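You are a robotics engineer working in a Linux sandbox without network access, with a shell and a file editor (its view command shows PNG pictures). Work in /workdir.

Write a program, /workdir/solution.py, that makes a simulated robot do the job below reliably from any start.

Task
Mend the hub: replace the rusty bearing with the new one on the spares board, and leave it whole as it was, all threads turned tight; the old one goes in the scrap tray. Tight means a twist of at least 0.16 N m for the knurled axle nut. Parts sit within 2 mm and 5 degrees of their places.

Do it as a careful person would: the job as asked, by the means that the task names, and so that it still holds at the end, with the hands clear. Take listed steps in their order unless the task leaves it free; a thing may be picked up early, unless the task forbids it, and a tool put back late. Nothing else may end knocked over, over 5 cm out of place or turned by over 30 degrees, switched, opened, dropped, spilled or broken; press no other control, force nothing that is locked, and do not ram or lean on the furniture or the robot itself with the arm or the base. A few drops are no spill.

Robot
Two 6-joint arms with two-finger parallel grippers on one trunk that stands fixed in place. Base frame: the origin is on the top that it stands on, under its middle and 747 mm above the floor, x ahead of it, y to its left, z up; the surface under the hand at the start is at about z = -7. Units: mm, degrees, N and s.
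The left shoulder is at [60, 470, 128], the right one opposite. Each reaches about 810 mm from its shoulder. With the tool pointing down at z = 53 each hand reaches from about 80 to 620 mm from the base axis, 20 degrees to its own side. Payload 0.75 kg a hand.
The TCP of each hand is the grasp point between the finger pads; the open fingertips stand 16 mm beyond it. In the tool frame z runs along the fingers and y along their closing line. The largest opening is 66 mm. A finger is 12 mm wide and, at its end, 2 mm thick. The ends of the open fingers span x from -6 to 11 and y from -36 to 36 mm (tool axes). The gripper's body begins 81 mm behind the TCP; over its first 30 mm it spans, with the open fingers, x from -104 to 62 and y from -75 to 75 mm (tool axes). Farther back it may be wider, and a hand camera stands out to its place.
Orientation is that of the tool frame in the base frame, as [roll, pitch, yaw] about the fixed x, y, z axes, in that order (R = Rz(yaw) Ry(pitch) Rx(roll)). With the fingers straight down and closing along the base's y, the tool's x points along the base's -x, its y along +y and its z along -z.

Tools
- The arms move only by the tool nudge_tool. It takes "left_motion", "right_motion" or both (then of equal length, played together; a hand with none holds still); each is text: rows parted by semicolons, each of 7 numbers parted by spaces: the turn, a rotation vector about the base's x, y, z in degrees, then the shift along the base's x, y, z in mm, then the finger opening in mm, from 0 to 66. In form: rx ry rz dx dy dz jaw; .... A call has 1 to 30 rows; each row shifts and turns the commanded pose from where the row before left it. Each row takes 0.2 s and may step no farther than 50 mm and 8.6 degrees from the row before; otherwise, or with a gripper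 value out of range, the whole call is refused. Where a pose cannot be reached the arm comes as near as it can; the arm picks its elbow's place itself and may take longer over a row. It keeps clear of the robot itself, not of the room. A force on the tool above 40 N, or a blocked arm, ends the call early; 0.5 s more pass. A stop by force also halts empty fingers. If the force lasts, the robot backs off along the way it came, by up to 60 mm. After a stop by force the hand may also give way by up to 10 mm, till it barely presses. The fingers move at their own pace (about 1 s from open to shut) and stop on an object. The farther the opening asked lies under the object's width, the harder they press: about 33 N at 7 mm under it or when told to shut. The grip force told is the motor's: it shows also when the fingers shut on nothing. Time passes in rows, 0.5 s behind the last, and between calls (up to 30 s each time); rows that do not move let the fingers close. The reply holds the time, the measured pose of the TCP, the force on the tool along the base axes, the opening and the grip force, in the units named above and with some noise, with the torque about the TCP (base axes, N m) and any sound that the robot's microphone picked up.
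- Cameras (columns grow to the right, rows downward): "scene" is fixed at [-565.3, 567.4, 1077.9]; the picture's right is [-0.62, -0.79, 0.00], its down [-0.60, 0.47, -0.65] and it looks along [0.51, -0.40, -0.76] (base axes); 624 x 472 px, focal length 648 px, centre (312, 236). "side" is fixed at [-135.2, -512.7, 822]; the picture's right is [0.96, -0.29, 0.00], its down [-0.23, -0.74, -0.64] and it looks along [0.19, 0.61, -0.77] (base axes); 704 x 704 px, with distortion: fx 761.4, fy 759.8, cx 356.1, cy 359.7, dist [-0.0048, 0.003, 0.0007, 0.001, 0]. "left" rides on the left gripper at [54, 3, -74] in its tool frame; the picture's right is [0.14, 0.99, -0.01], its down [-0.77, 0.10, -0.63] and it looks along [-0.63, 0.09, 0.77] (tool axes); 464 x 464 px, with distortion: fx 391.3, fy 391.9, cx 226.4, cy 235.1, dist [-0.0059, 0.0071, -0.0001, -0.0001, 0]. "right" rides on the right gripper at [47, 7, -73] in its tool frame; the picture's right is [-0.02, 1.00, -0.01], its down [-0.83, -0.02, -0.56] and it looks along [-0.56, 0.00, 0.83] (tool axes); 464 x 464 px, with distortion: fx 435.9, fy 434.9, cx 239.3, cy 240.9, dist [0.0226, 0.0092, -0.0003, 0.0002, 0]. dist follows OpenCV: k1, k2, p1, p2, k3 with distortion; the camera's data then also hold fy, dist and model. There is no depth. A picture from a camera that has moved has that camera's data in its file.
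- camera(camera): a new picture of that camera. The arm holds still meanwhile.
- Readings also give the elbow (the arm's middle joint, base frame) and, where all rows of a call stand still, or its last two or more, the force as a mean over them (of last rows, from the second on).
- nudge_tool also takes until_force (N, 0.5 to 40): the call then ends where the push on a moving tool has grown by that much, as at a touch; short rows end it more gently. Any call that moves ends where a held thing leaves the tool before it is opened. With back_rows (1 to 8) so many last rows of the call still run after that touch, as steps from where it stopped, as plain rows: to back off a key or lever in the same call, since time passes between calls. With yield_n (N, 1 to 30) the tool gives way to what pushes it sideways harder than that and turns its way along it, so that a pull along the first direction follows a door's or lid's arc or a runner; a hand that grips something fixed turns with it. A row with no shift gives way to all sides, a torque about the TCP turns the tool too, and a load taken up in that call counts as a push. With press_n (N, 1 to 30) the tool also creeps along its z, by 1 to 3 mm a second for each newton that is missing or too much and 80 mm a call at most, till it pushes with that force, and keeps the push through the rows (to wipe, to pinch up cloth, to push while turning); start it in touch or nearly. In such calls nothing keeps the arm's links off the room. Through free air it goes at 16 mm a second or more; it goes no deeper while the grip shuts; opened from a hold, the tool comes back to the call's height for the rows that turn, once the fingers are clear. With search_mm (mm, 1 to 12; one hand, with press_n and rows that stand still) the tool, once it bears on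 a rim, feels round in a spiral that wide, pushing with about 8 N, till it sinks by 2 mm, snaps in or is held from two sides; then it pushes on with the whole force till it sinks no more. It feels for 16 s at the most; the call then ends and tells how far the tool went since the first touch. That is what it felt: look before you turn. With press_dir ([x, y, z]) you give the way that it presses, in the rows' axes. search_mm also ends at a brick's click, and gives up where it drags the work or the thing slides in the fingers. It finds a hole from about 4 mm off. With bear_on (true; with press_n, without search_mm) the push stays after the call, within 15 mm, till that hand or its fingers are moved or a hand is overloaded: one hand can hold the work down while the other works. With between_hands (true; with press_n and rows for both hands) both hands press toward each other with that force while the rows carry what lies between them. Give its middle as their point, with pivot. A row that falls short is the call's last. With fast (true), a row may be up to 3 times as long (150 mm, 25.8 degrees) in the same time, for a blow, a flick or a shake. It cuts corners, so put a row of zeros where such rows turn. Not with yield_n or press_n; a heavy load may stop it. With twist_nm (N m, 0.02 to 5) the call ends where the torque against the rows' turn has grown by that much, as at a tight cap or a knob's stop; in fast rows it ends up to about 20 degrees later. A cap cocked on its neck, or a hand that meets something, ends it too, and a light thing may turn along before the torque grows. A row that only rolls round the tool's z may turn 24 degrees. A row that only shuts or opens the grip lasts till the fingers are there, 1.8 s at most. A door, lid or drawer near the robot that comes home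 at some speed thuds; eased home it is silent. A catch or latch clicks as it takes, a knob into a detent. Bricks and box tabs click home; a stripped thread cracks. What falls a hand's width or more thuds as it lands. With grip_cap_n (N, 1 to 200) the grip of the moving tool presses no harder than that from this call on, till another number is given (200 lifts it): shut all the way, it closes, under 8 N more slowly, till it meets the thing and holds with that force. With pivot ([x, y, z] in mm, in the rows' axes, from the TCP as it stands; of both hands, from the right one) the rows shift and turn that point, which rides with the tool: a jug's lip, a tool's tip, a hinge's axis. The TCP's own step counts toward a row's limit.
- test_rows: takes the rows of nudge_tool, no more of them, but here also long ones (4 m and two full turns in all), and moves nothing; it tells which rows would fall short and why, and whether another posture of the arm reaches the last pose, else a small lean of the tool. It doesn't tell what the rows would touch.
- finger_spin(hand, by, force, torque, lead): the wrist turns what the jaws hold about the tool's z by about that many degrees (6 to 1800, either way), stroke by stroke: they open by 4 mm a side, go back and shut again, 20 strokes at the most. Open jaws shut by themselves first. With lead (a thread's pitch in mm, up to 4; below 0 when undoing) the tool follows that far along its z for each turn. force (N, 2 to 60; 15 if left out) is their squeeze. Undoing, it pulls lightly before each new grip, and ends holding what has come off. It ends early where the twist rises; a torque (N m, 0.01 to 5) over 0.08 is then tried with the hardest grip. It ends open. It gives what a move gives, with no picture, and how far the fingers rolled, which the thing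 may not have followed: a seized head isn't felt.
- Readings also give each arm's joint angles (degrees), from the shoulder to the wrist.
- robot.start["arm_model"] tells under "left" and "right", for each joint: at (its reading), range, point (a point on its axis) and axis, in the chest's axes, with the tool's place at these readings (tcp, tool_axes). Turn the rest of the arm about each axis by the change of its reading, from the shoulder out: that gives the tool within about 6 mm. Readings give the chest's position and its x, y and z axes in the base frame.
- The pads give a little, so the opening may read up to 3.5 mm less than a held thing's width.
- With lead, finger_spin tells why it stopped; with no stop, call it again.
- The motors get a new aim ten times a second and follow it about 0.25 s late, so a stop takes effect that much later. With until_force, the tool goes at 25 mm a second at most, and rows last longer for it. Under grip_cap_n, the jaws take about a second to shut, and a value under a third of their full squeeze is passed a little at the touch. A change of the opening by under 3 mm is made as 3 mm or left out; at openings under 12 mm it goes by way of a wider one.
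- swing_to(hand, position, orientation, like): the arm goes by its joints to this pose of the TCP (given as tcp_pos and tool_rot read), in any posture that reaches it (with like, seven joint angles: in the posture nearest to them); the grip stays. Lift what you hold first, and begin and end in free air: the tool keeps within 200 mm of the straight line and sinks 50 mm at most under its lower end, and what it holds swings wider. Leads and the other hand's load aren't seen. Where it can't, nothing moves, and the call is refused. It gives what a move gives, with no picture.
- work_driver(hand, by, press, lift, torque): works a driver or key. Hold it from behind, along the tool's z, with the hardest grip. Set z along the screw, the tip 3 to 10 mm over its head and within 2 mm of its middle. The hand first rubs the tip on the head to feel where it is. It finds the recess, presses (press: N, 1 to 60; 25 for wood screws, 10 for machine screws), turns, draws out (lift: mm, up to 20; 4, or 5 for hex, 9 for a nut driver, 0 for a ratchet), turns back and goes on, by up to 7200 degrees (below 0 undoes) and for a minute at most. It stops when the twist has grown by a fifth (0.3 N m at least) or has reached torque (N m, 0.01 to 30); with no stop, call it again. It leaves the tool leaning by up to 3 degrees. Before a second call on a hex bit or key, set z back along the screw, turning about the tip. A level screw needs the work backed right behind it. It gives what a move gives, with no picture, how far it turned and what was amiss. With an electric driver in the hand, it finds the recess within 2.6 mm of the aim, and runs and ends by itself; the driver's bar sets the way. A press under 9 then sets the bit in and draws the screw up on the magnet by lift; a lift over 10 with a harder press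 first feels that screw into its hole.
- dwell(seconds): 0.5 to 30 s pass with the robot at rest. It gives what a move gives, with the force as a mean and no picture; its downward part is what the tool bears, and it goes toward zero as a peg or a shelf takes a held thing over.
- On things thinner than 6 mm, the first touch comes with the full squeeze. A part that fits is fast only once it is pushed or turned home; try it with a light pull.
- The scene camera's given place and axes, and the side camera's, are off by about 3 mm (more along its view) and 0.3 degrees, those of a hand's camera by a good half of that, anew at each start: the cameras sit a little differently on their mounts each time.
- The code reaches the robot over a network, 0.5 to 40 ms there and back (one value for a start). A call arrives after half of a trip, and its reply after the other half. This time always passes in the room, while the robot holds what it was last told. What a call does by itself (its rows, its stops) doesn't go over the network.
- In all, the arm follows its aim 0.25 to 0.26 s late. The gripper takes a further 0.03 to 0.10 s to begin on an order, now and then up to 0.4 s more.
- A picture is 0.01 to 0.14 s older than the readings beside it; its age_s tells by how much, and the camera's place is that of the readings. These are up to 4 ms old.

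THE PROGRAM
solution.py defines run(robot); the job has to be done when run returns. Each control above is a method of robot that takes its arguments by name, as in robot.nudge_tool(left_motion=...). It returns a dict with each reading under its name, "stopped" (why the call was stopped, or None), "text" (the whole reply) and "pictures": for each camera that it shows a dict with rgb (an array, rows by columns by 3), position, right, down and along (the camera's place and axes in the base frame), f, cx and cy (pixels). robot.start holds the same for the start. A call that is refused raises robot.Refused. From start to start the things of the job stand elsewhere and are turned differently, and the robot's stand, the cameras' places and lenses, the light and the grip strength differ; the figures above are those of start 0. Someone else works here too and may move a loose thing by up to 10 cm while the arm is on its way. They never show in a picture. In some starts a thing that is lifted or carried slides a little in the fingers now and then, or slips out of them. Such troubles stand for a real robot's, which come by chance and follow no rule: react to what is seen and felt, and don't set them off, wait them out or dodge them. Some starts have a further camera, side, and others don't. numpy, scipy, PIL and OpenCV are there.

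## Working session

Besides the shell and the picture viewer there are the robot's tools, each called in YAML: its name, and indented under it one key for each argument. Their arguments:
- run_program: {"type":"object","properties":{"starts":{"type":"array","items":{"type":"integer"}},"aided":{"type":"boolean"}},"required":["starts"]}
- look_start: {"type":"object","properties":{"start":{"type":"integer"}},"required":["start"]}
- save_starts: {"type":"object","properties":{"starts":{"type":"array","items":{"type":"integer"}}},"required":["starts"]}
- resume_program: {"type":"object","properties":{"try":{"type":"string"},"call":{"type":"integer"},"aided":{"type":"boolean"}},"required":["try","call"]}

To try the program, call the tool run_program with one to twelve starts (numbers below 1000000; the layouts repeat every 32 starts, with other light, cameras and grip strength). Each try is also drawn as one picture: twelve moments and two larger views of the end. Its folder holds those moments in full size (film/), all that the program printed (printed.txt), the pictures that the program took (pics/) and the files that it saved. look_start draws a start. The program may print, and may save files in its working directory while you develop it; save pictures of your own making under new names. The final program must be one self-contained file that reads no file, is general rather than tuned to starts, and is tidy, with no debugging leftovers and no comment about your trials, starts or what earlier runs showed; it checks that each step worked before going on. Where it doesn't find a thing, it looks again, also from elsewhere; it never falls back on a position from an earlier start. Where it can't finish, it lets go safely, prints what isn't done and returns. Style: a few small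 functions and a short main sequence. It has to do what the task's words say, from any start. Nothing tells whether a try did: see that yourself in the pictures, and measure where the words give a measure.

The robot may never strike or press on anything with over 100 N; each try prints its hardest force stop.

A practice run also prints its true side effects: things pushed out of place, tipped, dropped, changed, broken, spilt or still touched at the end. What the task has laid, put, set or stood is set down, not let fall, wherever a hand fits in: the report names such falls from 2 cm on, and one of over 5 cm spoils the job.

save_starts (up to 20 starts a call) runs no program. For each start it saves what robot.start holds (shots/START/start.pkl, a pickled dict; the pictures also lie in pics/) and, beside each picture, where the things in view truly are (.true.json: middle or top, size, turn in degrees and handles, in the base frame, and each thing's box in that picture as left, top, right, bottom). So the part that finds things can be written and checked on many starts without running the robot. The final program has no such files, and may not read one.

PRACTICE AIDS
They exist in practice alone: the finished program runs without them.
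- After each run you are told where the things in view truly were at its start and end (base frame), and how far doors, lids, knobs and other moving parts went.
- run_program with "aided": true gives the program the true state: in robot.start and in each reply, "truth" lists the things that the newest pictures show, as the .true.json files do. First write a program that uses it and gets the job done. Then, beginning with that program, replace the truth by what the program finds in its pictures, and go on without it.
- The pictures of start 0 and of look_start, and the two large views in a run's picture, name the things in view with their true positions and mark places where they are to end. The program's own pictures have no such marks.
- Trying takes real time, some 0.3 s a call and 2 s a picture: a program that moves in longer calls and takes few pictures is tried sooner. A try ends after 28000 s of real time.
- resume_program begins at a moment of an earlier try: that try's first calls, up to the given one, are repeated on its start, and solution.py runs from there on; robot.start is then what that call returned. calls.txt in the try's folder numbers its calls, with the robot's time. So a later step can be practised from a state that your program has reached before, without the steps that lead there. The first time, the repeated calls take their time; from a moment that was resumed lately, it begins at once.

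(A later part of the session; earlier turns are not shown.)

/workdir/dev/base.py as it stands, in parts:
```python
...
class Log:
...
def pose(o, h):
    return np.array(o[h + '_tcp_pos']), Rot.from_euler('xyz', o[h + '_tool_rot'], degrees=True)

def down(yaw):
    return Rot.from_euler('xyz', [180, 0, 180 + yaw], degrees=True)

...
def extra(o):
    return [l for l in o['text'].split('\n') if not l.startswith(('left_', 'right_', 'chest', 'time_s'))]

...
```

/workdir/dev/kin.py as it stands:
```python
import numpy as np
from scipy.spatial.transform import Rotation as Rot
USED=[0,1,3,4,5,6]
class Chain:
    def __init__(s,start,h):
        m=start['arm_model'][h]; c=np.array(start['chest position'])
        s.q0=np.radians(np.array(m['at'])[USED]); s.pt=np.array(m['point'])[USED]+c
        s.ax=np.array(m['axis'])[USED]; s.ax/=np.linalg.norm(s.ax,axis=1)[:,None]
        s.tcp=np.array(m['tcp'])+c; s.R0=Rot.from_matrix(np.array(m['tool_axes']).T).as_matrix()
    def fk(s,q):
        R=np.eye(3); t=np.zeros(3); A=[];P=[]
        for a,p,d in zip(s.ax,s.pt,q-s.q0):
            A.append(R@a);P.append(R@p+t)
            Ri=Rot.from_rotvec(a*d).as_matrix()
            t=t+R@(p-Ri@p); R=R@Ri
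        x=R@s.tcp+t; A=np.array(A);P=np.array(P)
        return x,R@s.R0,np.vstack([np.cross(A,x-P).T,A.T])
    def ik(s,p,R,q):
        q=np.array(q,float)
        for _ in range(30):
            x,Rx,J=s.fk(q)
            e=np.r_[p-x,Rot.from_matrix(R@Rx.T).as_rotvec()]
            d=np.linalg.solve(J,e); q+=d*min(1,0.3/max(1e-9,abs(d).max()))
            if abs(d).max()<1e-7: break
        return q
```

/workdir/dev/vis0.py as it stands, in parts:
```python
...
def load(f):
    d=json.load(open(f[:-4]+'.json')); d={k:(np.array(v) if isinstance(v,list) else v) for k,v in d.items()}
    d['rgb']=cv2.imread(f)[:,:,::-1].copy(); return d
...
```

```bash
cd /workdir && cat > tmp/a6.py <<'EOF'
import sys; sys.path.insert(0,'dev')
from kin import *; from base import pose
import pickle
np.set_printoptions(precision=2, suppress=True, linewidth=200)
st=pickle.load(open('shots/0/start.pkl','rb')); C=Chain(st,'right'); L=pickle.load(open('runs/007_start0/log.pkl','rb'))
p,R=pose(st,'right'); q=np.radians(np.array(st['right_joint angles'])[USED]); qc=q
E=[];T=[];QM=[];QR=[]
for name,k,o in L:
    for row in k['right_motion'].split(';'):
        v=np.array(row.split(),float); p=p+v[3:6]; R=Rot.from_rotvec(v[:3],degrees=True)*R
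    qc=C.ik(p,R.as_matrix(),qc); pm,Rm=pose(o,'right'); q=C.ik(pm,Rm.as_matrix(),q)
    J=C.fk(q)[2]; T.append(J.T@np.r_[np.array(o['right_force'])/1000,o['right_moment']]); E.append(np.degrees(qc-q)); QM.append(np.degrees(q)); QR.append(np.array(o['right_joint angles'])[USED])
E=np.array(E);T=np.array(T)
for j in range(6):
    a,b=np.polyfit(E[:,j],T[:,j],1); print(j,'Nm/deg %.3f  Nm/rad %.1f off %.2f res %.3f (deg %.3f) range'%(a,a*57.3,b,np.std(T[:,j]-a*E[:,j]-b),np.std(T[:,j]-a*E[:,j]-b)/abs(a)),T[:,j].min().round(2),T[:,j].max().round(2))
print((np.array(QM)-QR).mean(0),(np.array(QM)-QR).std(0))
print(L[5][2]['text']); print(st['arm_model']['right'])
EOF
python3 tmp/a6.py
```

```text
0 Nm/deg -0.897  Nm/rad -51.4 off -0.01 res 0.199 (deg 0.222) range -0.51 0.59
1 Nm/deg -0.661  Nm/rad -37.9 off 0.21 res 0.489 (deg 0.740) range -1.26 1.19
2 Nm/deg -7.149  Nm/rad -409.6 off -2.17 res 1.160 (deg 0.162) range -4.47 3.7
3 Nm/deg -0.285  Nm/rad -16.3 off 0.05 res 0.138 (deg 0.486) range -0.37 0.32
4 Nm/deg -0.617  Nm/rad -35.4 off -0.43 res 1.242 (deg 2.011) range -2.88 1.98
5 Nm/deg -0.035  Nm/rad -2.0 off -0.00 res 0.022 (deg 0.637) range -0.05 0.06
[-0.04  0.   -0.01  0.02 -0.   -0.03] [0.03 0.03 0.04 0.04 0.04 0.06]
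time_s: 7.2
left_tcp_pos: [273.0, 225.9, 313.2]
left_tool_rot: [179.3, -0.5, 179.9]
left_force: [2.7, -1.4, 1.9]
left_moment: [0.0, 0.15, -0.07]
left_grip_width: 65.9
left_finger_force: 0.0
left_joint angles: [49.0, -4.0, 0.0, 78.3, -0.1, 106.7, 48.8]
left_elbow: [85.0, 441.0, 431.1]
right_tcp_pos: [184.6, -124.3, 199.0]
right_tool_rot: [-179.7, -0.2, -177.5]
right_force: [4.4, 10.0, 2.3]
right_moment: [-0.19, 0.07, 0.0]
right_grip_width: 65.9
right_finger_force: 0.1
right_joint angles: [70.1, 2.0, 0.0, 93.2, 0.1, 85.2, 67.6]
right_elbow: [84.0, -404.1, 426.1]
right joints allow a turn about the tool's z of: [100.0, -240.0]
chest position: [-0.1, -0.0, 128.0]
chest axes: [[1.0, 0.0, 0.0], [0.0, 1.0, 0.0], [0.0, 0.0, 1.0]]
{'at': [61.53, 26.28, 0.0, 44.75, 0.04, 110.0, 61.24], 'range': [[-175.0, 175.0], [-104.0, 70.0], [0.0, 0.0], [2.0, 178.0], [-175.0, 175.0], [-105.0, 126.0], [-175.0, 175.0]], 'point': [[60.0, -470.0, -48.0], [60.0, -470.0, 0.0], [60.0, -470.0, 0.0], [148.8, -306.3, 242.7], [238.9, -140.0, 307.7], [284.0, -56.9, 340.2], [283.0, -58.5, 235.5]], 'axis': [[0.0, 0.0, 1.0], [-0.8791, 0.4767, 0.0], [0.0, 0.0, 0.0], [-0.8791, 0.4767, 0.0], [0.4508, 0.8313, 0.3251], [-0.8792, 0.4765, 0.0007], [-0.0092, -0.0155, -0.9998]], 'slides': [False, False, False, False, False, False, False], 'tcp': [282.2, -60.0, 140.5], 'tool_axes': [[-1.0, -0.0045, 0.0085], [-0.0047, 0.9999, -0.0155], [-0.0084, -0.0155, -0.9998]]}
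```

```bash
cd /workdir && cat > dev/e6.py <<'EOF'
def run(robot):
    r = Log(robot); rng = np.random.default_rng(1); t0 = time.time()
    cur = {h: [pose(robot.start, h)[0], down(0)] for h in ('left', 'right')}
    def go(tg):
        n = int(max(max(np.linalg.norm(tg[h][0] - cur[h][0]) / 25, np.degrees((tg[h][1] * cur[h][1].inv()).magnitude()) / 5) for h in tg)) + 3
        w = np.diff((1 - np.cos(np.linspace(0, np.pi, n + 1))) / 2)
        k = {h + '_motion': ';'.join(' '.join('%.4f' % v for v in (*(f * (tg[h][1] * cur[h][1].inv()).as_rotvec(degrees=True)), *(f * (tg[h][0] - cur[h][0])), 66)) for f in w) for h in tg}
        o = r.nudge_tool(**k); cur.update(tg); print(o['stopped'], extra(o))
    go({h: [np.array([240, cur[h][0][1], 300]), down(0)] for h in cur})
    for i in range(40):
        tg = {}
        for h, s in (('left', 1), ('right', -1)):
            tilt = Rot.from_rotvec(np.r_[rng.normal(0, 8 if i > 25 else 1.5, 2), 0], degrees=True)
            tg[h] = [np.array([rng.uniform(150, 230), s * rng.uniform(110, 300), rng.uniform(210, 280)]), tilt * down(-s * rng.uniform(0, 60))]
        go(tg)
    print('real', time.time() - t0, time.time())
EOF
cat dev/base.py dev/kin.py dev/e6.py > solution.py
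```

```text
(no output)
```

run_program:
  starts: [0,1,2,3,4,5]
  aided: true

```text
start 0: the program ran to its end; ended at 95 s after 41 calls; force stops 0; side effects: none; picture: runs/008_start0/film.png
truly, at the start (base frame, mm): axle stand middle [124.0, -10.0, 66.0], turned -114.0 degrees; bearing middle [26.0, -232.0, 6.0], turned -92.0 degrees; hub shell middle [124.0, -10.0, 78.0], turned -114.0 degrees; bearing middle [124.0, -10.0, 110.0], turned -114.0 degrees; dust cap middle [124.0, -10.0, 122.0], turned -114.0 degrees; knurled axle nut middle [124.0, -10.0, 138.0], turned 176.0 degrees; scrap tray top [31.0, 247.0, -4.0], turned 138.0 degrees; hub leaflet middle [358.0, -44.0, 125.0], turned -74.0 degrees; orange t-shirt middle [358.0, 458.0, 25.0], its own corners (two of the hem, then the upper outer ends) [[348.0, 544.0, -6.0], [362.0, 466.0, -6.0], [257.0, 415.0, -6.0], [435.0, 511.0, -6.0]], the middle of its top edge [325.0, 370.0, -5.0], 21% lying open; scrap tray middle [31.0, 247.0, 3.0], turned -42.0 degrees; spares board middle [49.0, -253.0, -3.0], turned -74.0 degrees
truly, at the end (base frame, mm): axle stand middle [124.0, -10.0, 66.0], turned -114.0 degrees; bearing middle [26.0, -232.0, 6.0], turned -92.0 degrees; hub shell middle [124.0, -10.0, 78.0], turned -114.0 degrees; bearing middle [124.0, -10.0, 110.0], turned -114.0 degrees; dust cap middle [124.0, -10.0, 122.0], turned -114.0 degrees; knurled axle nut middle [124.0, -10.0, 138.0], turned 176.0 degrees; scrap tray top [31.0, 247.0, -4.0], turned 138.0 degrees; spares board middle [49.0, -253.0, -3.0], turned -74.0 degrees; hub leaflet middle [358.0, -44.0, 125.0], turned -74.0 degrees; scrap tray middle [31.0, 247.0, 3.0], turned -42.0 degrees; orange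 t-shirt middle [358.0, 458.0, 25.0], its own corners (two of the hem, then the upper outer ends) [[348.0, 544.0, -6.0], [362.0, 466.0, -6.0], [257.0, 415.0, -6.0], [435.0, 511.0, -6.0]], the middle of its top edge [325.0, 370.0, -5.0], 21% lying open
joints allow a turn about the tool's z of: [170.0, -170.0]"]
None ["left joints allow a turn about the tool's z of: [200.0, -140.0]", "right joints allow a turn about the tool's z of: [160.0, -180.0]"]
None ["left joints allow a turn about the tool's z of: [210.0, -140.0]", "right joints allow a turn about the tool's z of: [120.0, -220.0]"]
None ["left joints allow a turn about the tool's z of: [180.0, -170.0]", "right joints allow a turn about the tool's z of: [140.0, -210.0]"]
None ["left joints allow a turn about the tool's z of: [220.0, -120.0]", "right joints allow a turn about the tool's z of: [130.0, -210.0]"]
None ["left joints allow a turn about the tool's z of: [230.0, -110.0]", "right joints allow a turn about the tool's z of: [140.0, -200.0]"]
None ["left joints allow a turn about the tool's z of: [220.0, -120.0]", "right joints allow a turn about the tool's z of: [110.0, -230.0]"]
None ["left joints allow a turn about the tool's z of: [220.0, -130.0]", "right joints allow a turn about the tool's z of: [160.0, -180.0]"]
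None ["left joints allow a turn about the tool's z of: [210.0, -140.0]", "right joints allow a turn about the tool's z of: [120.0, -220.0]"]
None ["left joints allow a turn about the tool's z of: [200.0, -150.0]", "right joints allow a turn about the tool's z of: [130.0, -210.0]"]
None ["left joints allow a turn about the tool's z of: [210.0, -130.0]", "right joints allow a turn about the tool's z of: [160.0, -180.0]"]
None ["left joints allow a turn about the tool's z of: [190.0, -150.0]", "right joints allow a turn about the tool's z of: [120.0, -220.0]"]
None ["left joints allow a turn about the tool's z of: [240.0, -100.0]", "right joints allow a turn about the tool's z of: [140.0, -200.0]"]
None ["left joints allow a turn about the tool's z of: [220.0, -120.0]", "right joints allow a turn about the tool's z of: [130.0, -210.0]"]
None ["left joints allow a turn about the tool's z of: [220.0, -130.0]", "right joints allow a turn about the tool's z of: [150.0, -190.0]"]
None ["left joints allow a turn about the tool's z of: [210.0, -130.0]", "right joints allow a turn about the tool's z of: [140.0, -200.0]"]
None ["left joints allow a turn about the tool's z of: [220.0, -120.0]", "right joints allow a turn about the tool's z of: [170.0, -170.0]"]
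None ["left joints allow a turn about the tool's z of: [190.0, -160.0]", "right joints allow a turn about the tool's z of: [160.0, -190.0]"]
real 62.452423095703125 1799071927.427532

start 1: the program ran to its end; ended at 95 s after 41 calls; force stops 0; side effects: none; picture: runs/008_start1/film.png
truly, at the start (base frame, mm): axle stand middle [188.0, 82.0, 68.0], turned -145.0 degrees; hub shell middle [188.0, 82.0, 79.0], turned -145.0 degrees; bearing middle [67.0, -260.0, 9.0], turned 52.0 degrees; dust cap middle [188.0, 82.0, 122.0], turned -145.0 degrees; knurled axle nut middle [188.0, 82.0, 136.0], turned 67.0 degrees; rusty bearing middle [188.0, 82.0, 111.0], turned -145.0 degrees; scrap tray top [180.0, 251.0, 0.0], turned 84.0 degrees; hub leaflet middle [397.0, -95.0, 129.0], turned -89.0 degrees; scrap tray middle [180.0, 251.0, 7.0], turned -96.0 degrees; orange t-shirt middle [525.0, 384.0, 29.0], its own corners (two of the hem, then the upper outer ends) [[532.0, 470.0, -2.0], [531.0, 391.0, -2.0], [417.0, 363.0, -3.0], [611.0, 421.0, -3.0]], the middle of its top edge [475.0, 304.0, -2.0], 21% lying open; spares board middle [37.0, -245.0, 1.0], turned -66.0 degrees
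truly, at the end (base frame, mm): axle stand middle [188.0, 82.0, 68.0], turned -145.0 degrees; bearing middle [188.0, 82.0, 48.0], turned -145.0 degrees; hub shell middle [188.0, 82.0, 79.0], turned -145.0 degrees; bearing middle [67.0, -260.0, 9.0], turned 52.0 degrees; dust cap middle [188.0, 82.0, 122.0], turned -145.0 degrees; knurled axle nut middle [188.0, 82.0, 136.0], turned 67.0 degrees; rusty bearing middle [188.0, 82.0, 111.0], turned -145.0 degrees; scrap tray top [180.0, 251.0, 0.0], turned 84.0 degrees; scrap tray middle [180.0, 251.0, 7.0], turned -96.0 degrees; spares board middle [37.0, -245.0, 1.0], turned -66.0 degrees; hub leaflet middle [397.0, -95.0, 129.0], turned -89.0 degrees; orange t-shirt middle [525.0, 384.0, 29.0], its own corners (two of the hem, then the upper outer ends) [[532.0, 470.0, -2.0], [531.0, 391.0, -2.0], [417.0, 363.0, -3.0], [611.0, 421.0, -3.0]], the middle of its top edge [475.0, 304.0, -2.0], 21% lying open
 joints allow a turn about the tool's z of: [170.0, -170.0]"]
None ["left joints allow a turn about the tool's z of: [200.0, -140.0]", "right joints allow a turn about the tool's z of: [160.0, -180.0]"]
None ["left joints allow a turn about the tool's z of: [210.0, -140.0]", "right joints allow a turn about the tool's z of: [120.0, -220.0]"]
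None ["left joints allow a turn about the tool's z of: [180.0, -170.0]", "right joints allow a turn about the tool's z of: [140.0, -210.0]"]
None ["left joints allow a turn about the tool's z of: [220.0, -120.0]", "right joints allow a turn about the tool's z of: [130.0, -210.0]"]
None ["left joints allow a turn about the tool's z of: [230.0, -110.0]", "right joints allow a turn about the tool's z of: [140.0, -200.0]"]
None ["left joints allow a turn about the tool's z of: [220.0, -120.0]", "right joints allow a turn about the tool's z of: [110.0, -230.0]"]
None ["left joints allow a turn about the tool's z of: [220.0, -130.0]", "right joints allow a turn about the tool's z of: [160.0, -180.0]"]
None ["left joints allow a turn about the tool's z of: [210.0, -140.0]", "right joints allow a turn about the tool's z of: [120.0, -220.0]"]
None ["left joints allow a turn about the tool's z of: [200.0, -150.0]", "right joints allow a turn about the tool's z of: [130.0, -210.0]"]
None ["left joints allow a turn about the tool's z of: [210.0, -130.0]", "right joints allow a turn about the tool's z of: [160.0, -180.0]"]
None ["left joints allow a turn about the tool's z of: [190.0, -150.0]", "right joints allow a turn about the tool's z of: [120.0, -220.0]"]
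None ["left joints allow a turn about the tool's z of: [240.0, -100.0]", "right joints allow a turn about the tool's z of: [140.0, -200.0]"]
None ["left joints allow a turn about the tool's z of: [220.0, -120.0]", "right joints allow a turn about the tool's z of: [130.0, -210.0]"]
None ["left joints allow a turn about the tool's z of: [220.0, -130.0]", "right joints allow a turn about the tool's z of: [150.0, -190.0]"]
None ["left joints allow a turn about the tool's z of: [210.0, -130.0]", "right joints allow a turn about the tool's z of: [140.0, -200.0]"]
None ["left joints allow a turn about the tool's z of: [220.0, -120.0]", "right joints allow a turn about the tool's z of: [170.0, -170.0]"]
None ["left joints allow a turn about the tool's z of: [190.0, -160.0]", "right joints allow a turn about the tool's z of: [160.0, -190.0]"]
real 57.73836374282837 1799071926.073299

start 2: the program ran to its end; ended at 98 s after 41 calls; force stops 0; side effects: none; picture: runs/008_start2/film.png
truly, at the start (base frame, mm): axle stand middle [181.0, -166.0, 67.0], turned -102.0 degrees; bearing middle [181.0, -310.0, 11.0], turned 158.0 degrees; hub shell middle [181.0, -166.0, 78.0], turned -102.0 degrees; bearing middle [181.0, -166.0, 109.0], turned -102.0 degrees; dust cap middle [181.0, -166.0, 120.0], turned -102.0 degrees; knurled axle nut middle [181.0, -166.0, 132.0], turned -102.0 degrees; scrap tray top [88.0, 135.0, 2.0], turned 100.0 degrees; orange t-shirt middle [295.0, 445.0, 30.0], its own corners (two of the hem, then the upper outer ends) [[259.0, 523.0, 0.0], [297.0, 454.0, 0.0], [212.0, 373.0, -1.0], [352.0, 519.0, -1.0]], the middle of its top edge [291.0, 351.0, 0.0], 21% lying open; spares board middle [217.0, -305.0, 2.0], turned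 -55.0 degrees
truly, at the end (base frame, mm): axle stand middle [181.0, -166.0, 67.0], turned -102.0 degrees; bearing middle [181.0, -310.0, 11.0], turned 158.0 degrees; hub shell middle [181.0, -166.0, 78.0], turned -102.0 degrees; bearing middle [181.0, -166.0, 109.0], turned -102.0 degrees; dust cap middle [181.0, -166.0, 120.0], turned -102.0 degrees; knurled axle nut middle [181.0, -166.0, 132.0], turned -102.0 degrees; scrap tray top [88.0, 135.0, 2.0], turned 100.0 degrees; spares board middle [217.0, -305.0, 2.0], turned -55.0 degrees; scrap tray middle [88.0, 135.0, 9.0], turned -80.0 degrees; orange t-shirt middle [295.0, 445.0, 30.0], its own corners (two of the hem, then the upper outer ends) [[259.0, 523.0, 0.0], [297.0, 454.0, 0.0], [212.0, 373.0, -1.0], [352.0, 519.0, -1.0]], the middle of its top edge [291.0, 351.0, 0.0], 21% lying open; hub leaflet middle [435.0, 2.0, 131.0], turned -88.0 degrees
joints allow a turn about the tool's z of: [170.0, -180.0]"]
None ["left joints allow a turn about the tool's z of: [200.0, -140.0]", "right joints allow a turn about the tool's z of: [160.0, -190.0]"]
None ["left joints allow a turn about the tool's z of: [210.0, -130.0]", "right joints allow a turn about the tool's z of: [120.0, -220.0]"]
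None ["left joints allow a turn about the tool's z of: [180.0, -160.0]", "right joints allow a turn about the tool's z of: [140.0, -210.0]"]
None ["left joints allow a turn about the tool's z of: [220.0, -120.0]", "right joints allow a turn about the tool's z of: [130.0, -210.0]"]
None ["left joints allow a turn about the tool's z of: [230.0, -110.0]", "right joints allow a turn about the tool's z of: [140.0, -200.0]"]
None ["left joints allow a turn about the tool's z of: [220.0, -120.0]", "right joints allow a turn about the tool's z of: [110.0, -230.0]"]
None ["left joints allow a turn about the tool's z of: [220.0, -130.0]", "right joints allow a turn about the tool's z of: [160.0, -180.0]"]
None ["left joints allow a turn about the tool's z of: [210.0, -140.0]", "right joints allow a turn about the tool's z of: [120.0, -220.0]"]
None ["left joints allow a turn about the tool's z of: [200.0, -150.0]", "right joints allow a turn about the tool's z of: [130.0, -210.0]"]
None ["left joints allow a turn about the tool's z of: [210.0, -130.0]", "right joints allow a turn about the tool's z of: [160.0, -180.0]"]
None ["left joints allow a turn about the tool's z of: [190.0, -150.0]", "right joints allow a turn about the tool's z of: [120.0, -220.0]"]
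None ["left joints allow a turn about the tool's z of: [240.0, -100.0]", "right joints allow a turn about the tool's z of: [140.0, -200.0]"]
None ["left joints allow a turn about the tool's z of: [220.0, -120.0]", "right joints allow a turn about the tool's z of: [130.0, -220.0]"]
None ["left joints allow a turn about the tool's z of: [220.0, -130.0]", "right joints allow a turn about the tool's z of: [150.0, -190.0]"]
None ["left joints allow a turn about the tool's z of: [210.0, -130.0]", "right joints allow a turn about the tool's z of: [140.0, -200.0]"]
None ["left joints allow a turn about the tool's z of: [220.0, -120.0]", "right joints allow a turn about the tool's z of: [170.0, -170.0]"]
None ["left joints allow a turn about the tool's z of: [190.0, -160.0]", "right joints allow a turn about the tool's z of: [160.0, -190.0]"]
real 60.19271206855774 1799071931.2042844

start 3: the program ran to its end; ended at 95 s after 41 calls; force stops 0; side effects: none; picture: runs/008_start3/film.png
truly, at the start (base frame, mm): axle stand middle [148.0, -17.0, 72.0], turned -107.0 degrees; bearing middle [126.0, -285.0, -1.0], turned -73.0 degrees; hub shell middle [148.0, -17.0, 84.0], turned -107.0 degrees; bearing middle [148.0, -17.0, 119.0], turned -107.0 degrees; dust cap middle [148.0, -17.0, 131.0], turned -107.0 degrees; knurled axle nut middle [148.0, -17.0, 147.0], turned -99.0 degrees; scrap tray top [90.0, 241.0, -2.0], turned 91.0 degrees; hub leaflet middle [381.0, -22.0, 126.0], turned -91.0 degrees; orange t-shirt middle [441.0, 346.0, 26.0], its own corners (two of the hem, then the upper outer ends) [[447.0, 432.0, -5.0], [447.0, 353.0, -5.0], [334.0, 322.0, -5.0], [526.0, 384.0, -5.0]], the middle of its top edge [393.0, 265.0, -4.0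], 21% lying open; scrap tray middle [90.0, 241.0, 4.0], turned -89.0 degrees
truly, at the end (base frame, mm): axle stand middle [148.0, -17.0, 72.0], turned -107.0 degrees; bearing middle [126.0, -285.0, -1.0], turned -73.0 degrees; hub shell middle [148.0, -17.0, 84.0], turned -107.0 degrees; bearing middle [148.0, -17.0, 119.0], turned -107.0 degrees; dust cap middle [148.0, -17.0, 131.0], turned -107.0 degrees; knurled axle nut middle [148.0, -17.0, 147.0], turned -99.0 degrees; scrap tray top [90.0, 241.0, -2.0], turned 91.0 degrees; scrap tray middle [90.0, 241.0, 4.0], turned -89.0 degrees; hub leaflet middle [381.0, -22.0, 126.0], turned -91.0 degrees; spares board middle [-38.0, -284.0, -3.0], turned -66.0 degrees; orange t-shirt middle [441.0, 346.0, 26.0], its own corners (two of the hem, then the upper outer ends) [[447.0, 432.0, -5.0], [447.0, 353.0, -5.0], [334.0, 322.0, -5.0], [526.0, 384.0, -5.0]], the middle of its top edge [393.0, 265.0, -4.0], 21% lying open
joints allow a turn about the tool's z of: [170.0, -170.0]"]
None ["left joints allow a turn about the tool's z of: [200.0, -140.0]", "right joints allow a turn about the tool's z of: [160.0, -180.0]"]
None ["left joints allow a turn about the tool's z of: [210.0, -140.0]", "right joints allow a turn about the tool's z of: [120.0, -220.0]"]
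None ["left joints allow a turn about the tool's z of: [180.0, -170.0]", "right joints allow a turn about the tool's z of: [140.0, -210.0]"]
None ["left joints allow a turn about the tool's z of: [220.0, -120.0]", "right joints allow a turn about the tool's z of: [130.0, -210.0]"]
None ["left joints allow a turn about the tool's z of: [230.0, -110.0]", "right joints allow a turn about the tool's z of: [140.0, -200.0]"]
None ["left joints allow a turn about the tool's z of: [220.0, -120.0]", "right joints allow a turn about the tool's z of: [110.0, -230.0]"]
None ["left joints allow a turn about the tool's z of: [220.0, -130.0]", "right joints allow a turn about the tool's z of: [160.0, -180.0]"]
None ["left joints allow a turn about the tool's z of: [210.0, -140.0]", "right joints allow a turn about the tool's z of: [120.0, -220.0]"]
None ["left joints allow a turn about the tool's z of: [200.0, -150.0]", "right joints allow a turn about the tool's z of: [130.0, -210.0]"]
None ["left joints allow a turn about the tool's z of: [210.0, -130.0]", "right joints allow a turn about the tool's z of: [160.0, -180.0]"]
None ["left joints allow a turn about the tool's z of: [190.0, -150.0]", "right joints allow a turn about the tool's z of: [120.0, -220.0]"]
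None ["left joints allow a turn about the tool's z of: [240.0, -100.0]", "right joints allow a turn about the tool's z of: [140.0, -200.0]"]
None ["left joints allow a turn about the tool's z of: [220.0, -120.0]", "right joints allow a turn about the tool's z of: [130.0, -210.0]"]
None ["left joints allow a turn about the tool's z of: [220.0, -130.0]", "right joints allow a turn about the tool's z of: [150.0, -190.0]"]
None ["left joints allow a turn about the tool's z of: [210.0, -130.0]", "right joints allow a turn about the tool's z of: [140.0, -200.0]"]
None ["left joints allow a turn about the tool's z of: [220.0, -120.0]", "right joints allow a turn about the tool's z of: [170.0, -170.0]"]
None ["left joints allow a turn about the tool's z of: [190.0, -160.0]", "right joints allow a turn about the tool's z of: [160.0, -190.0]"]
real 58.93049144744873 1799071947.5907683

start 4: the program ran to its end; ended at 96 s after 41 calls; force stops 0; side effects: none; picture: runs/008_start4/film.png
truly, at the start (base frame, mm): axle stand middle [128.0, -162.0, 73.0], turned -11.0 degrees; bearing middle [147.0, -337.0, 7.0], turned 35.0 degrees; hub shell middle [128.0, -162.0, 86.0], turned -11.0 degrees; bearing middle [128.0, -162.0, 122.0], turned -11.0 degrees; dust cap middle [128.0, -162.0, 134.0], turned -11.0 degrees; knurled axle nut middle [128.0, -162.0, 152.0], turned 68.0 degrees; scrap tray top [114.0, 152.0, -3.0], turned 50.0 degrees; orange t-shirt middle [398.0, 435.0, 26.0], its own corners (two of the hem, then the upper outer ends) [[379.0, 519.0, -5.0], [401.0, 443.0, -5.0], [301.0, 382.0, -6.0], [469.0, 495.0, -6.0]], the middle of its top edge [374.0, 344.0, -5.0], 21% lying open; spares board middle [157.0, -305.0, -2.0], turned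 -72.0 degrees; hub leaflet middle [419.0, -3.0, 126.0], turned -77.0 degrees
truly, at the end (base frame, mm): axle stand middle [128.0, -162.0, 73.0], turned -11.0 degrees; bearing middle [147.0, -337.0, 7.0], turned 35.0 degrees; hub shell middle [128.0, -162.0, 86.0], turned -11.0 degrees; bearing middle [128.0, -162.0, 122.0], turned -11.0 degrees; dust cap middle [128.0, -162.0, 134.0], turned -11.0 degrees; knurled axle nut middle [128.0, -162.0, 152.0], turned 68.0 degrees; scrap tray top [114.0, 152.0, -3.0], turned 50.0 degrees; spares board middle [157.0, -305.0, -2.0], turned -72.0 degrees; scrap tray middle [114.0, 152.0, 4.0], turned -130.0 degrees; hub leaflet middle [419.0, -3.0, 126.0], turned -77.0 degrees; orange t-shirt middle [398.0, 435.0, 26.0], its own corners (two of the hem, then the upper outer ends) [[379.0, 519.0, -5.0], [401.0, 443.0, -5.0], [301.0, 382.0, -6.0], [469.0, 495.0, -6.0]], the middle of its top edge [374.0, 344.0, -5.0], 21% lying open
joints allow a turn about the tool's z of: [170.0, -180.0]"]
None ["left joints allow a turn about the tool's z of: [200.0, -140.0]", "right joints allow a turn about the tool's z of: [160.0, -180.0]"]
None ["left joints allow a turn about the tool's z of: [210.0, -140.0]", "right joints allow a turn about the tool's z of: [120.0, -220.0]"]
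None ["left joints allow a turn about the tool's z of: [180.0, -170.0]", "right joints allow a turn about the tool's z of: [140.0, -210.0]"]
None ["left joints allow a turn about the tool's z of: [220.0, -120.0]", "right joints allow a turn about the tool's z of: [130.0, -210.0]"]
None ["left joints allow a turn about the tool's z of: [230.0, -110.0]", "right joints allow a turn about the tool's z of: [140.0, -200.0]"]
None ["left joints allow a turn about the tool's z of: [220.0, -120.0]", "right joints allow a turn about the tool's z of: [110.0, -230.0]"]
None ["left joints allow a turn about the tool's z of: [220.0, -130.0]", "right joints allow a turn about the tool's z of: [160.0, -180.0]"]
None ["left joints allow a turn about the tool's z of: [210.0, -140.0]", "right joints allow a turn about the tool's z of: [120.0, -220.0]"]
None ["left joints allow a turn about the tool's z of: [200.0, -150.0]", "right joints allow a turn about the tool's z of: [130.0, -210.0]"]
None ["left joints allow a turn about the tool's z of: [210.0, -130.0]", "right joints allow a turn about the tool's z of: [160.0, -180.0]"]
None ["left joints allow a turn about the tool's z of: [190.0, -150.0]", "right joints allow a turn about the tool's z of: [120.0, -220.0]"]
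None ["left joints allow a turn about the tool's z of: [240.0, -100.0]", "right joints allow a turn about the tool's z of: [140.0, -200.0]"]
None ["left joints allow a turn about the tool's z of: [220.0, -120.0]", "right joints allow a turn about the tool's z of: [130.0, -210.0]"]
None ["left joints allow a turn about the tool's z of: [220.0, -130.0]", "right joints allow a turn about the tool's z of: [150.0, -190.0]"]
None ["left joints allow a turn about the tool's z of: [210.0, -130.0]", "right joints allow a turn about the tool's z of: [140.0, -200.0]"]
None ["left joints allow a turn about the tool's z of: [220.0, -120.0]", "right joints allow a turn about the tool's z of: [170.0, -170.0]"]
None ["left joints allow a turn about the tool's z of: [190.0, -160.0]", "right joints allow a turn about the tool's z of: [160.0, -190.0]"]
real 58.99698281288147 1799071941.6513844

start 5: the program ran to its end; ended at 95 s after 41 calls; force stops 0; side effects: none; picture: runs/008_start5/film.png
truly, at the start (base frame, mm): axle stand middle [147.0, 40.0, 75.0], turned -103.0 degrees; bearing middle [12.0, -276.0, 3.0], turned -176.0 degrees; hub shell middle [147.0, 40.0, 87.0], turned -103.0 degrees; bearing middle [147.0, 40.0, 121.0], turned -103.0 degrees; dust cap middle [147.0, 40.0, 132.0], turned -103.0 degrees; knurled axle nut middle [147.0, 40.0, 147.0], turned -178.0 degrees; scrap tray top [88.0, 210.0, 2.0], turned 89.0 degrees; orange t-shirt middle [448.0, 411.0, 30.0], its own corners (two of the hem, then the upper outer ends) [[451.0, 498.0, 0.0], [453.0, 418.0, 0.0], [341.0, 385.0, -1.0], [532.0, 452.0, -1.0]], the middle of its top edge [402.0, 329.0, 0.0], 21% lying open; hub leaflet middle [389.0, 37.0, 131.0], turned -88.0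 degrees; scrap tray middle [88.0, 210.0, 9.0], turned -91.0 degrees; spares board middle [65.0, -305.0, 2.0], turned -42.0 degrees
truly, at the end (base frame, mm): axle stand middle [147.0, 40.0, 75.0], turned -103.0 degrees; bearing middle [12.0, -276.0, 3.0], turned -176.0 degrees; hub shell middle [147.0, 40.0, 87.0], turned -103.0 degrees; bearing middle [147.0, 40.0, 121.0], turned -103.0 degrees; dust cap middle [147.0, 40.0, 132.0], turned -103.0 degrees; knurled axle nut middle [147.0, 40.0, 147.0], turned -178.0 degrees; scrap tray top [88.0, 210.0, 2.0], turned 89.0 degrees; scrap tray middle [88.0, 210.0, 9.0], turned -91.0 degrees; spares board middle [65.0, -305.0, 2.0], turned -42.0 degrees; hub leaflet middle [389.0, 37.0, 131.0], turned -88.0 degrees; orange t-shirt middle [448.0, 411.0, 30.0], its own corners (two of the hem, then the upper outer ends) [[451.0, 498.0, 0.0], [453.0, 418.0, 0.0], [341.0, 385.0, -1.0], [532.0, 452.0, -1.0]], the middle of its top edge [402.0, 329.0, 0.0], 21% lying open
joints allow a turn about the tool's z of: [170.0, -170.0]"]
None ["left joints allow a turn about the tool's z of: [200.0, -140.0]", "right joints allow a turn about the tool's z of: [160.0, -190.0]"]
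None ["left joints allow a turn about the tool's z of: [210.0, -140.0]", "right joints allow a turn about the tool's z of: [120.0, -220.0]"]
None ["left joints allow a turn about the tool's z of: [180.0, -170.0]", "right joints allow a turn about the tool's z of: [140.0, -210.0]"]
None ["left joints allow a turn about the tool's z of: [220.0, -120.0]", "right joints allow a turn about the tool's z of: [130.0, -210.0]"]
None ["left joints allow a turn about the tool's z of: [230.0, -110.0]", "right joints allow a turn about the tool's z of: [140.0, -200.0]"]
None ["left joints allow a turn about the tool's z of: [220.0, -120.0]", "right joints allow a turn about the tool's z of: [110.0, -230.0]"]
None ["left joints allow a turn about the tool's z of: [220.0, -130.0]", "right joints allow a turn about the tool's z of: [160.0, -180.0]"]
None ["left joints allow a turn about the tool's z of: [210.0, -140.0]", "right joints allow a turn about the tool's z of: [120.0, -220.0]"]
None ["left joints allow a turn about the tool's z of: [200.0, -150.0]", "right joints allow a turn about the tool's z of: [130.0, -210.0]"]
None ["left joints allow a turn about the tool's z of: [210.0, -130.0]", "right joints allow a turn about the tool's z of: [160.0, -180.0]"]
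None ["left joints allow a turn about the tool's z of: [190.0, -150.0]", "right joints allow a turn about the tool's z of: [120.0, -220.0]"]
None ["left joints allow a turn about the tool's z of: [240.0, -100.0]", "right joints allow a turn about the tool's z of: [140.0, -200.0]"]
None ["left joints allow a turn about the tool's z of: [220.0, -120.0]", "right joints allow a turn about the tool's z of: [130.0, -220.0]"]
None ["left joints allow a turn about the tool's z of: [220.0, -130.0]", "right joints allow a turn about the tool's z of: [150.0, -190.0]"]
None ["left joints allow a turn about the tool's z of: [210.0, -130.0]", "right joints allow a turn about the tool's z of: [140.0, -200.0]"]
None ["left joints allow a turn about the tool's z of: [220.0, -120.0]", "right joints allow a turn about the tool's z of: [170.0, -170.0]"]
None ["left joints allow a turn about the tool's z of: [190.0, -160.0]", "right joints allow a turn about the tool's z of: [160.0, -190.0]"]
real 61.78333854675293 1799071936.3757892
```

```bash
cd /workdir; for d in runs/00[89]* runs/01*; do echo $d; tail -n 2 $d/printed.txt; grep -v "^None \['right joints\|^None \['left joints" $d/printed.txt | head -5; done
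```

```text
runs/008_start0
None ["left joints allow a turn about the tool's z of: [190.0, -160.0]", "right joints allow a turn about the tool's z of: [160.0, -190.0]"]
real 62.452423095703125 1799071927.427532
None ["left joints allow a turn about the tool's z of: [220.0, -120.0]", "right joints allow a turn about the tool's z of: [100.0, -240.0]"]
None ["left joints allow a turn about the tool's z of: [210.0, -140.0]", "right joints allow a turn about the tool's z of: [130.0, -210.0]"]
None ["left joints allow a turn about the tool's z of: [210.0, -130.0]", "right joints allow a turn about the tool's z of: [170.0, -180.0]"]
None ["left joints allow a turn about the tool's z of: [180.0, -160.0]", "right joints allow a turn about the tool's z of: [170.0, -170.0]"]
None ["left joints allow a turn about the tool's z of: [190.0, -150.0]", "right joints allow a turn about the tool's z of: [160.0, -180.0]"]
runs/008_start1
None ["left joints allow a turn about the tool's z of: [190.0, -160.0]", "right joints allow a turn about the tool's z of: [160.0, -190.0]"]
real 57.73836374282837 1799071926.073299
None ["left joints allow a turn about the tool's z of: [230.0, -120.0]", "right joints allow a turn about the tool's z of: [100.0, -240.0]"]
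None ["left joints allow a turn about the tool's z of: [210.0, -140.0]", "right joints allow a turn about the tool's z of: [130.0, -210.0]"]
None ["left joints allow a turn about the tool's z of: [210.0, -130.0]", "right joints allow a turn about the tool's z of: [170.0, -180.0]"]
None ["left joints allow a turn about the tool's z of: [180.0, -160.0]", "right joints allow a turn about the tool's z of: [170.0, -170.0]"]
None ["left joints allow a turn about the tool's z of: [190.0, -150.0]", "right joints allow a turn about the tool's z of: [160.0, -180.0]"]
runs/008_start2
None ["left joints allow a turn about the tool's z of: [190.0, -160.0]", "right joints allow a turn about the tool's z of: [160.0, -190.0]"]
real 60.19271206855774 1799071931.2042844
None ["left joints allow a turn about the tool's z of: [170.0, -170.0]", "right joints allow a turn about the tool's z of: [170.0, -170.0]"]
None ["left joints allow a turn about the tool's z of: [210.0, -140.0]", "right joints allow a turn about the tool's z of: [130.0, -210.0]"]
None ["left joints allow a turn about the tool's z of: [210.0, -130.0]", "right joints allow a turn about the tool's z of: [170.0, -180.0]"]
None ["left joints allow a turn about the tool's z of: [180.0, -160.0]", "right joints allow a turn about the tool's z of: [170.0, -170.0]"]
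None ["left joints allow a turn about the tool's z of: [190.0, -150.0]", "right joints allow a turn about the tool's z of: [160.0, -190.0]"]
runs/008_start3
None ["left joints allow a turn about the tool's z of: [190.0, -160.0]", "right joints allow a turn about the tool's z of: [160.0, -190.0]"]
real 58.93049144744873 1799071947.5907683
None ["left joints allow a turn about the tool's z of: [220.0, -120.0]", "right joints allow a turn about the tool's z of: [110.0, -240.0]"]
None ["left joints allow a turn about the tool's z of: [210.0, -140.0]", "right joints allow a turn about the tool's z of: [130.0, -210.0]"]
None ["left joints allow a turn about the tool's z of: [210.0, -130.0]", "right joints allow a turn about the tool's z of: [170.0, -180.0]"]
None ["left joints allow a turn about the tool's z of: [180.0, -160.0]", "right joints allow a turn about the tool's z of: [170.0, -170.0]"]
None ["left joints allow a turn about the tool's z of: [190.0, -150.0]", "right joints allow a turn about the tool's z of: [160.0, -190.0]"]
runs/008_start4
None ["left joints allow a turn about the tool's z of: [190.0, -160.0]", "right joints allow a turn about the tool's z of: [160.0, -190.0]"]
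real 58.99698281288147 1799071941.6513844
None ["left joints allow a turn about the tool's z of: [170.0, -170.0]", "right joints allow a turn about the tool's z of: [130.0, -210.0]"]
None ["left joints allow a turn about the tool's z of: [210.0, -140.0]", "right joints allow a turn about the tool's z of: [130.0, -210.0]"]
None ["left joints allow a turn about the tool's z of: [210.0, -130.0]", "right joints allow a turn about the tool's z of: [170.0, -180.0]"]
None ["left joints allow a turn about the tool's z of: [180.0, -160.0]", "right joints allow a turn about the tool's z of: [170.0, -170.0]"]
None ["left joints allow a turn about the tool's z of: [190.0, -150.0]", "right joints allow a turn about the tool's z of: [160.0, -190.0]"]
runs/008_start5
None ["left joints allow a turn about the tool's z of: [190.0, -160.0]", "right joints allow a turn about the tool's z of: [160.0, -190.0]"]
real 61.78333854675293 1799071936.3757892
None ["left joints allow a turn about the tool's z of: [210.0, -130.0]", "right joints allow a turn about the tool's z of: [170.0, -170.0]"]
None ["left joints allow a turn about the tool's z of: [210.0, -140.0]", "right joints allow a turn about the tool's z of: [130.0, -210.0]"]
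None ["left joints allow a turn about the tool's z of: [210.0, -130.0]", "right joints allow a turn about the tool's z of: [170.0, -180.0]"]
None ["left joints allow a turn about the tool's z of: [180.0, -160.0]", "right joints allow a turn about the tool's z of: [170.0, -170.0]"]
None ["left joints allow a turn about the tool's z of: [190.0, -150.0]", "right joints allow a turn about the tool's z of: [160.0, -190.0]"]
runs/01*tail: cannot open 'runs/01*/printed.txt' for reading: No such file or directory
grep: runs/01*/printed.txt: No such file or directory
```

```bash
cd /workdir && cat > tmp/a7.py <<'EOF'
import sys; sys.path.insert(0,'dev')
from kin import *; from base import pose,down
import pickle
from scipy.optimize import least_squares
np.set_printoptions(precision=2, suppress=True, linewidth=200)
for s in range(6):
  st=pickle.load(open(f'shots/{s}/start.pkl','rb')); L=pickle.load(open(f'runs/008_start{s}/log.pkl','rb'))
  for h in('left','right'):
    C=Chain(st,h); p=pose(st,h)[0];R=down(0); q=np.radians(np.array(st[h+'_joint angles'])[USED]); qc=q
    E=[];Js=[];SG=[];OK=[];RR=[]
    for name,k,o in L:
        for row in k[h+'_motion'].split(';'):
            v=np.array(row.split(),float); p=p+v[3:6]; R=Rot.from_rotvec(v[:3],degrees=True)*R
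        q0=qc;qc=C.ik(p,R.as_matrix(),qc); pm,Rm=pose(o,h); q=C.ik(pm,Rm.as_matrix(),q)
        J=C.fk(q)[2]; E.append(np.degrees(qc-q)); Js.append(J); sg=np.sign(np.linalg.solve(J,np.r_[v[3:6],np.radians(v[:3])])); SG.append(sg); OK.append(np.degrees(qc-q0)*sg>1.5); RR.append(R)
    E=np.array(E);Js=np.array(Js);SG=np.array(SG);OK=np.array(OK);Lv=-Js[:,2]/300
    def res(x):
        sag=np.c_[0*Lv[:,0],x[6]*Lv[:,1]+x[7]*Lv[:,4],x[8]*Lv[:,2]+x[9]*Lv[:,4],x[10]*Lv[:,3],x[11]*Lv[:,4],0*Lv[:,0]]
        off=np.degrees(np.array([np.linalg.solve(J,np.r_[x[12:15],R.apply(np.radians(x[15:18]))]) for J,R in zip(Js,RR)]))
        return (E-SG*x[:6]-sag-off)*OK
    X=least_squares(lambda x:res(x).ravel(),np.zeros(18),loss='soft_l1',f_scale=.1).x
    print(s,h[0],'band',X[:6],'sag',X[6:12],'off',X[12:],'rms',np.sqrt((res(X)**2).sum(0)/OK.sum(0)))
EOF
python3 tmp/a7.py
```

```text
0 l band [0.13 0.45 0.46 0.21 0.18 0.17] sag [-0.52  0.92 -0.28 -0.6   0.59 -0.15] off [ 0.08 -0.94 -3.5   0.16 -0.14 -0.19] rms [0.14 0.16 0.13 0.09 0.15 0.22]
0 r band [0.18 0.51 0.38 0.16 0.14 0.23] sag [-0.65  1.59 -0.37 -0.14  0.03  0.06] off [ 1.36  2.23 -9.59  0.13  0.06  0.22] rms [0.1  0.2  0.14 0.11 0.12 0.16]
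1 l band [0.14 0.54 0.48 0.17 0.2  0.24] sag [-0.71  0.96 -0.38 -0.95 -0.71  0.4 ] off [ 0.43 -0.91 -4.45 -0.03  0.13 -0.32] rms [0.14 0.19 0.2  0.1  0.18 0.18]
1 r band [0.2  0.53 0.49 0.17 0.16 0.27] sag [-0.54  1.45 -0.64  0.35 -1.02 -0.68] off [  0.55   1.55 -10.62   0.17   0.19   0.3 ] rms [0.13 0.21 0.17 0.16 0.19 0.18]
2 l band [0.2  0.52 0.43 0.17 0.2  0.21] sag [-0.59  1.11 -0.55  0.57 -0.65 -0.35] off [ 0.34  0.28 -5.23  0.14  0.23 -0.08] rms [0.18 0.19 0.21 0.13 0.18 0.21]
2 r band [0.24 0.52 0.5  0.1  0.2  0.27] sag [-0.54  1.11 -0.5   0.53 -1.53 -0.74] off [ 0.78  0.29 -5.63 -0.17  0.03 -0.11] rms [0.19 0.15 0.19 0.14 0.13 0.27]
3 l band [0.13 0.56 0.41 0.11 0.19 0.2 ] sag [-0.59 -0.17 -0.44  1.31 -1.01 -1.49] off [ 0.42 -0.42 -5.3   0.03  0.06 -0.27] rms [0.17 0.13 0.14 0.11 0.13 0.25]
3 r band [0.2  0.51 0.49 0.09 0.19 0.22] sag [-0.75  1.6  -0.22 -0.6  -1.   -0.68] off [ 1.67  2.28 -8.18  0.16  0.02  0.24] rms [0.13 0.17 0.15 0.11 0.17 0.19]
4 l band [0.15 0.54 0.5  0.16 0.27 0.15] sag [-0.68 -0.3  -0.22  3.55 -0.13 -2.27] off [ 0.29 -0.19 -4.99  0.27  0.16 -0.3 ] rms [0.23 0.22 0.23 0.13 0.22 0.26]
4 r band [0.23 0.52 0.45 0.22 0.14 0.24] sag [-0.64  0.71 -0.43  1.6  -0.4  -1.76] off [ 0.5   0.53 -4.64 -0.09 -0.04  0.03] rms [0.14 0.21 0.21 0.11 0.18 0.23]
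5 l band [0.15 0.47 0.42 0.21 0.21 0.2 ] sag [-0.59  0.23 -0.26 -0.72  0.09  0.07] off [ 0.71 -0.58 -2.76 -0.01 -0.11 -0.26] rms [0.18 0.22 0.24 0.12 0.2  0.21]
5 r band [0.17 0.5  0.43 0.14 0.18 0.17] sag [-0.42  0.51 -0.58  0.72 -0.55 -1.24] off [ 1.1  -0.09 -4.41 -0.04  0.11  0.05] rms [0.13 0.21 0.2  0.1  0.2  0.2 ]
```

```bash
cd /workdir && cat > dev/arm0.py <<'EOF'
import numpy as np, cv2, pickle, time
np.set_printoptions(precision=2, suppress=True, linewidth=200)
inv = np.linalg.inv
norm = np.linalg.norm
USED = [0, 1, 3, 4, 5, 6]
BAND = np.radians([0.17, 0.52, 0.45, 0.16, 0.19, 0.22])
SAG = np.radians([0, 0.6, 0.4, 0.4, 0.4, 0]) / 300
_dbg = open('dbg.txt', 'w')
def dbg(*a):
    print(*a, file=_dbg, flush=True)

def turn(v): return cv2.Rodrigues(np.asarray(v, float))[0]
def turn_of(R):
    w = np.array([R[2, 1] - R[1, 2], R[0, 2] - R[2, 0], R[1, 0] - R[0, 1]]) / 2
    s, c = norm(w), (np.trace(R[:3, :3]) - 1) / 2
    return w * np.arctan2(s, c) / s if s > 1e-9 else w
def frame(p=(0, 0, 0), R=np.eye(3)):
    T = np.eye(4); T[:3, :3] = R; T[:3, 3] = p; return T
def gap(A, B): return np.r_[A[:3, 3] - B[:3, 3], turn_of(A[:3, :3] @ B[:3, :3].T)]
def shifted(T, d): return frame(T[:3, 3] + d[:3], turn(d[3:]) @ T[:3, :3])
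def down(p, yaw=0, lean=0):
    return frame(p, turn([0, 0, np.radians(yaw)]) @ turn([0, np.pi - np.radians(lean), 0]))
def up(T, dz): return frame([0, 0, dz]) @ T

class Arm:
    def __init__(s, robot, hand):
        s.robot, s.hand = robot, hand
        st = robot.start if 'arm_model' in robot.start else pickle.load(open('/workdir/shots/0/start.pkl', 'rb'))
        m = st['arm_model'][hand]; c = np.array(st['chest position'])
        s.q0 = np.radians(m['at'])[USED]; s.points = np.array(m['point'])[USED] + c
        s.axes = np.array(m['axis'])[USED]; s.axes /= norm(s.axes, axis=1)[:, None]
        u, _, v = np.linalg.svd(np.array(m['tool_axes']).T)
        s.tool = frame(np.array(m['tcp']) + c, u @ v)
        s.offset = np.zeros(6); s.flex = np.zeros(6)
        s.read(robot.start if hand + '_tcp_pos' in robot.start else robot.dwell(seconds=.5))
        s.jaw = s.width; s.side = np.zeros(6); s.goal = s.q; s.aim = s.command(s.q)
    def chain(s, q):
        T = np.eye(4); A = []; P = []
        for a, p, d in zip(s.axes, s.points, q - s.q0):
            A.append(T[:3, :3] @ a); P.append(T[:3, :3] @ p + T[:3, 3])
            R = turn(a * d); T = T @ frame(p - R @ p, R)
        T = T @ s.tool; A = np.array(A)
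        return T, np.vstack([np.cross(A, T[:3, 3] - P).T, A.T])
    def true(s, q): return s.chain(q + s.offset + s.flex * s.chain(q)[1][2])
    def solve(s, T, q, model):
        for _ in range(40):
            now, J = model(q); d = np.linalg.solve(J, gap(T, now))
            q = q + d * min(1, 0.3 / max(1e-9, abs(d).max()))
            if abs(d).max() < 1e-4: break
        return q
    def command(s, q): return s.chain(q + SAG * s.chain(q)[1][2] + BAND * s.side)[0]
    def read(s, o):
        h = s.hand; s.o = o
        r, p, y = np.radians(o[h + '_tool_rot'])
        s.seen = frame(o[h + '_tcp_pos'], turn([0, 0, y]) @ turn([0, p, 0]) @ turn([r, 0, 0]))
        s.q = s.solve(s.seen, np.radians(o[h + '_joint angles'])[USED], s.chain)
        s.width = o[h + '_grip_width']; return o
    @property
    def pose(s): return s.true(s.q)[0]
    def play(s, qs, hold=0, **k):
        rows = []
        def row(q):
            aim = s.command(q); d = gap(aim, s.aim); s.aim, s.goal = aim, q
            rows.append(' '.join('%.4f' % v for v in (*np.degrees(d[3:]), *d[:3], s.jaw)))
        for i, q in enumerate(qs):
            ahead = qs[min(i + 2, len(qs) - 1)] - s.goal
            s.side = np.clip(s.side + ahead / np.radians(.05), -1, 1)
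            if i == 0: row(s.goal)
            row(q)
        rows += ['0 0 0 0 0 0 %.2f' % s.jaw] * hold
        for i in range(0, len(rows), 30):
            o = s.read(s.robot.nudge_tool(**{s.hand + '_motion': ';'.join(rows[i:i + 30])}, **k))
            if o['stopped']:
                dbg('STOPPED', o['stopped']); s.resync(); break
        return o
    def resync(s):
        s.side = np.zeros(6); s.goal = s.q; s.aim = s.command(s.q)
    def trust(s):
        s.goal = s.q; s.aim = s.command(s.q)
    def move(s, T, step=25, **k):
        A = s.true(s.goal)[0]; d = gap(T, A)
        n = int(np.ceil(max(norm(d[:3]) / step, np.degrees(norm(d[3:])) / 7, 1e-6)))
        w = np.r_[.5, np.ones(n - 1), .5] if n > 1 else np.ones(1)
        qs = []; q = s.goal
        for f in np.cumsum(w) / w.sum():
            q = s.solve(shifted(A, d * f), q, s.true); qs.append(q)
        return s.play(qs, **k)
    def lag(s):
        d = gap(s.pose, s.true(s.goal)[0]); return np.r_[d[:3], np.degrees(d[3:])]
    def reach(s, T, tol=.6, step=25, tries=6):
        s.move(T, step); E = []
        for i in range(tries):
            e = s.lag(); E.append(round(float(norm(e[:3])), 1))
            if norm(e[:3]) < tol: break
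            s.trust(); s.move(T)
        dbg('  reach', T[:3, 3], E, s.lag())
    def grip(s, jaw, **k):
        s.jaw = jaw; return s.play([], 1, **k)
    def show(s, tag):
        o, h = s.o, s.hand
        dbg(tag, 't', o['time_s'], 'p', s.pose[:3, 3], 'lag', s.lag(), 'F', o[h + '_force'], 'M', o[h + '_moment'], 'g', s.width, o[h + '_finger_force'],
            [l for l in o['text'].split('\n') if not l.startswith(('left_', 'right_', 'chest', 'time_s')) and 'joints allow' not in l])
    def look(s, *names, cam=None):
        o = s.robot.camera(camera=cam or s.hand)
        dbg('  truth', [(t['name'], t['centre'], t['yaw'], t['tilt'], t['foot_top_z']) for t in o.get('truth', []) if 'tilt' in t and any(n in t['name'] for n in names)])
        return o
def arm0(robot):
    a = Arm(robot, 'right'); a.offset = np.radians([1.41, -0.26, 5.76, 1.39, -3.58, -2.95]); a.flex = np.radians([0, 0.52, 9.23, -2.64, -13.22, 0]) / 500
    return a
EOF
cat > dev/e7.py <<'EOF'
def run(robot):
    a = arm0(robot); a.jaw = 22; N = ('nut', 'stand', 'cap', 'bearing', 'shell', 'spacer')
    a.show('begin'); a.move(up(a.pose, 20))
    q = a.goal.copy(); a.play([q + np.eye(6)[5] * f * (np.radians(80) - q[5]) for f in np.linspace(0, 1, 34)[1:]])
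    a.reach(down([200, -150, 200])); a.look('nut')
    a.reach(down([200, -200, 60])); a.look('nut')
    a.reach(down([200, -200, 25])); a.look('nut')
    for z in (20, 16, 12, 8, 4):
        a.move(down([200, -200, z]), 3); a.show('down')
    a.look('nut'); a.look('nut', cam='side')
EOF
cat dev/arm0.py dev/e7.py > solution.py
```

```text
(no output)
```

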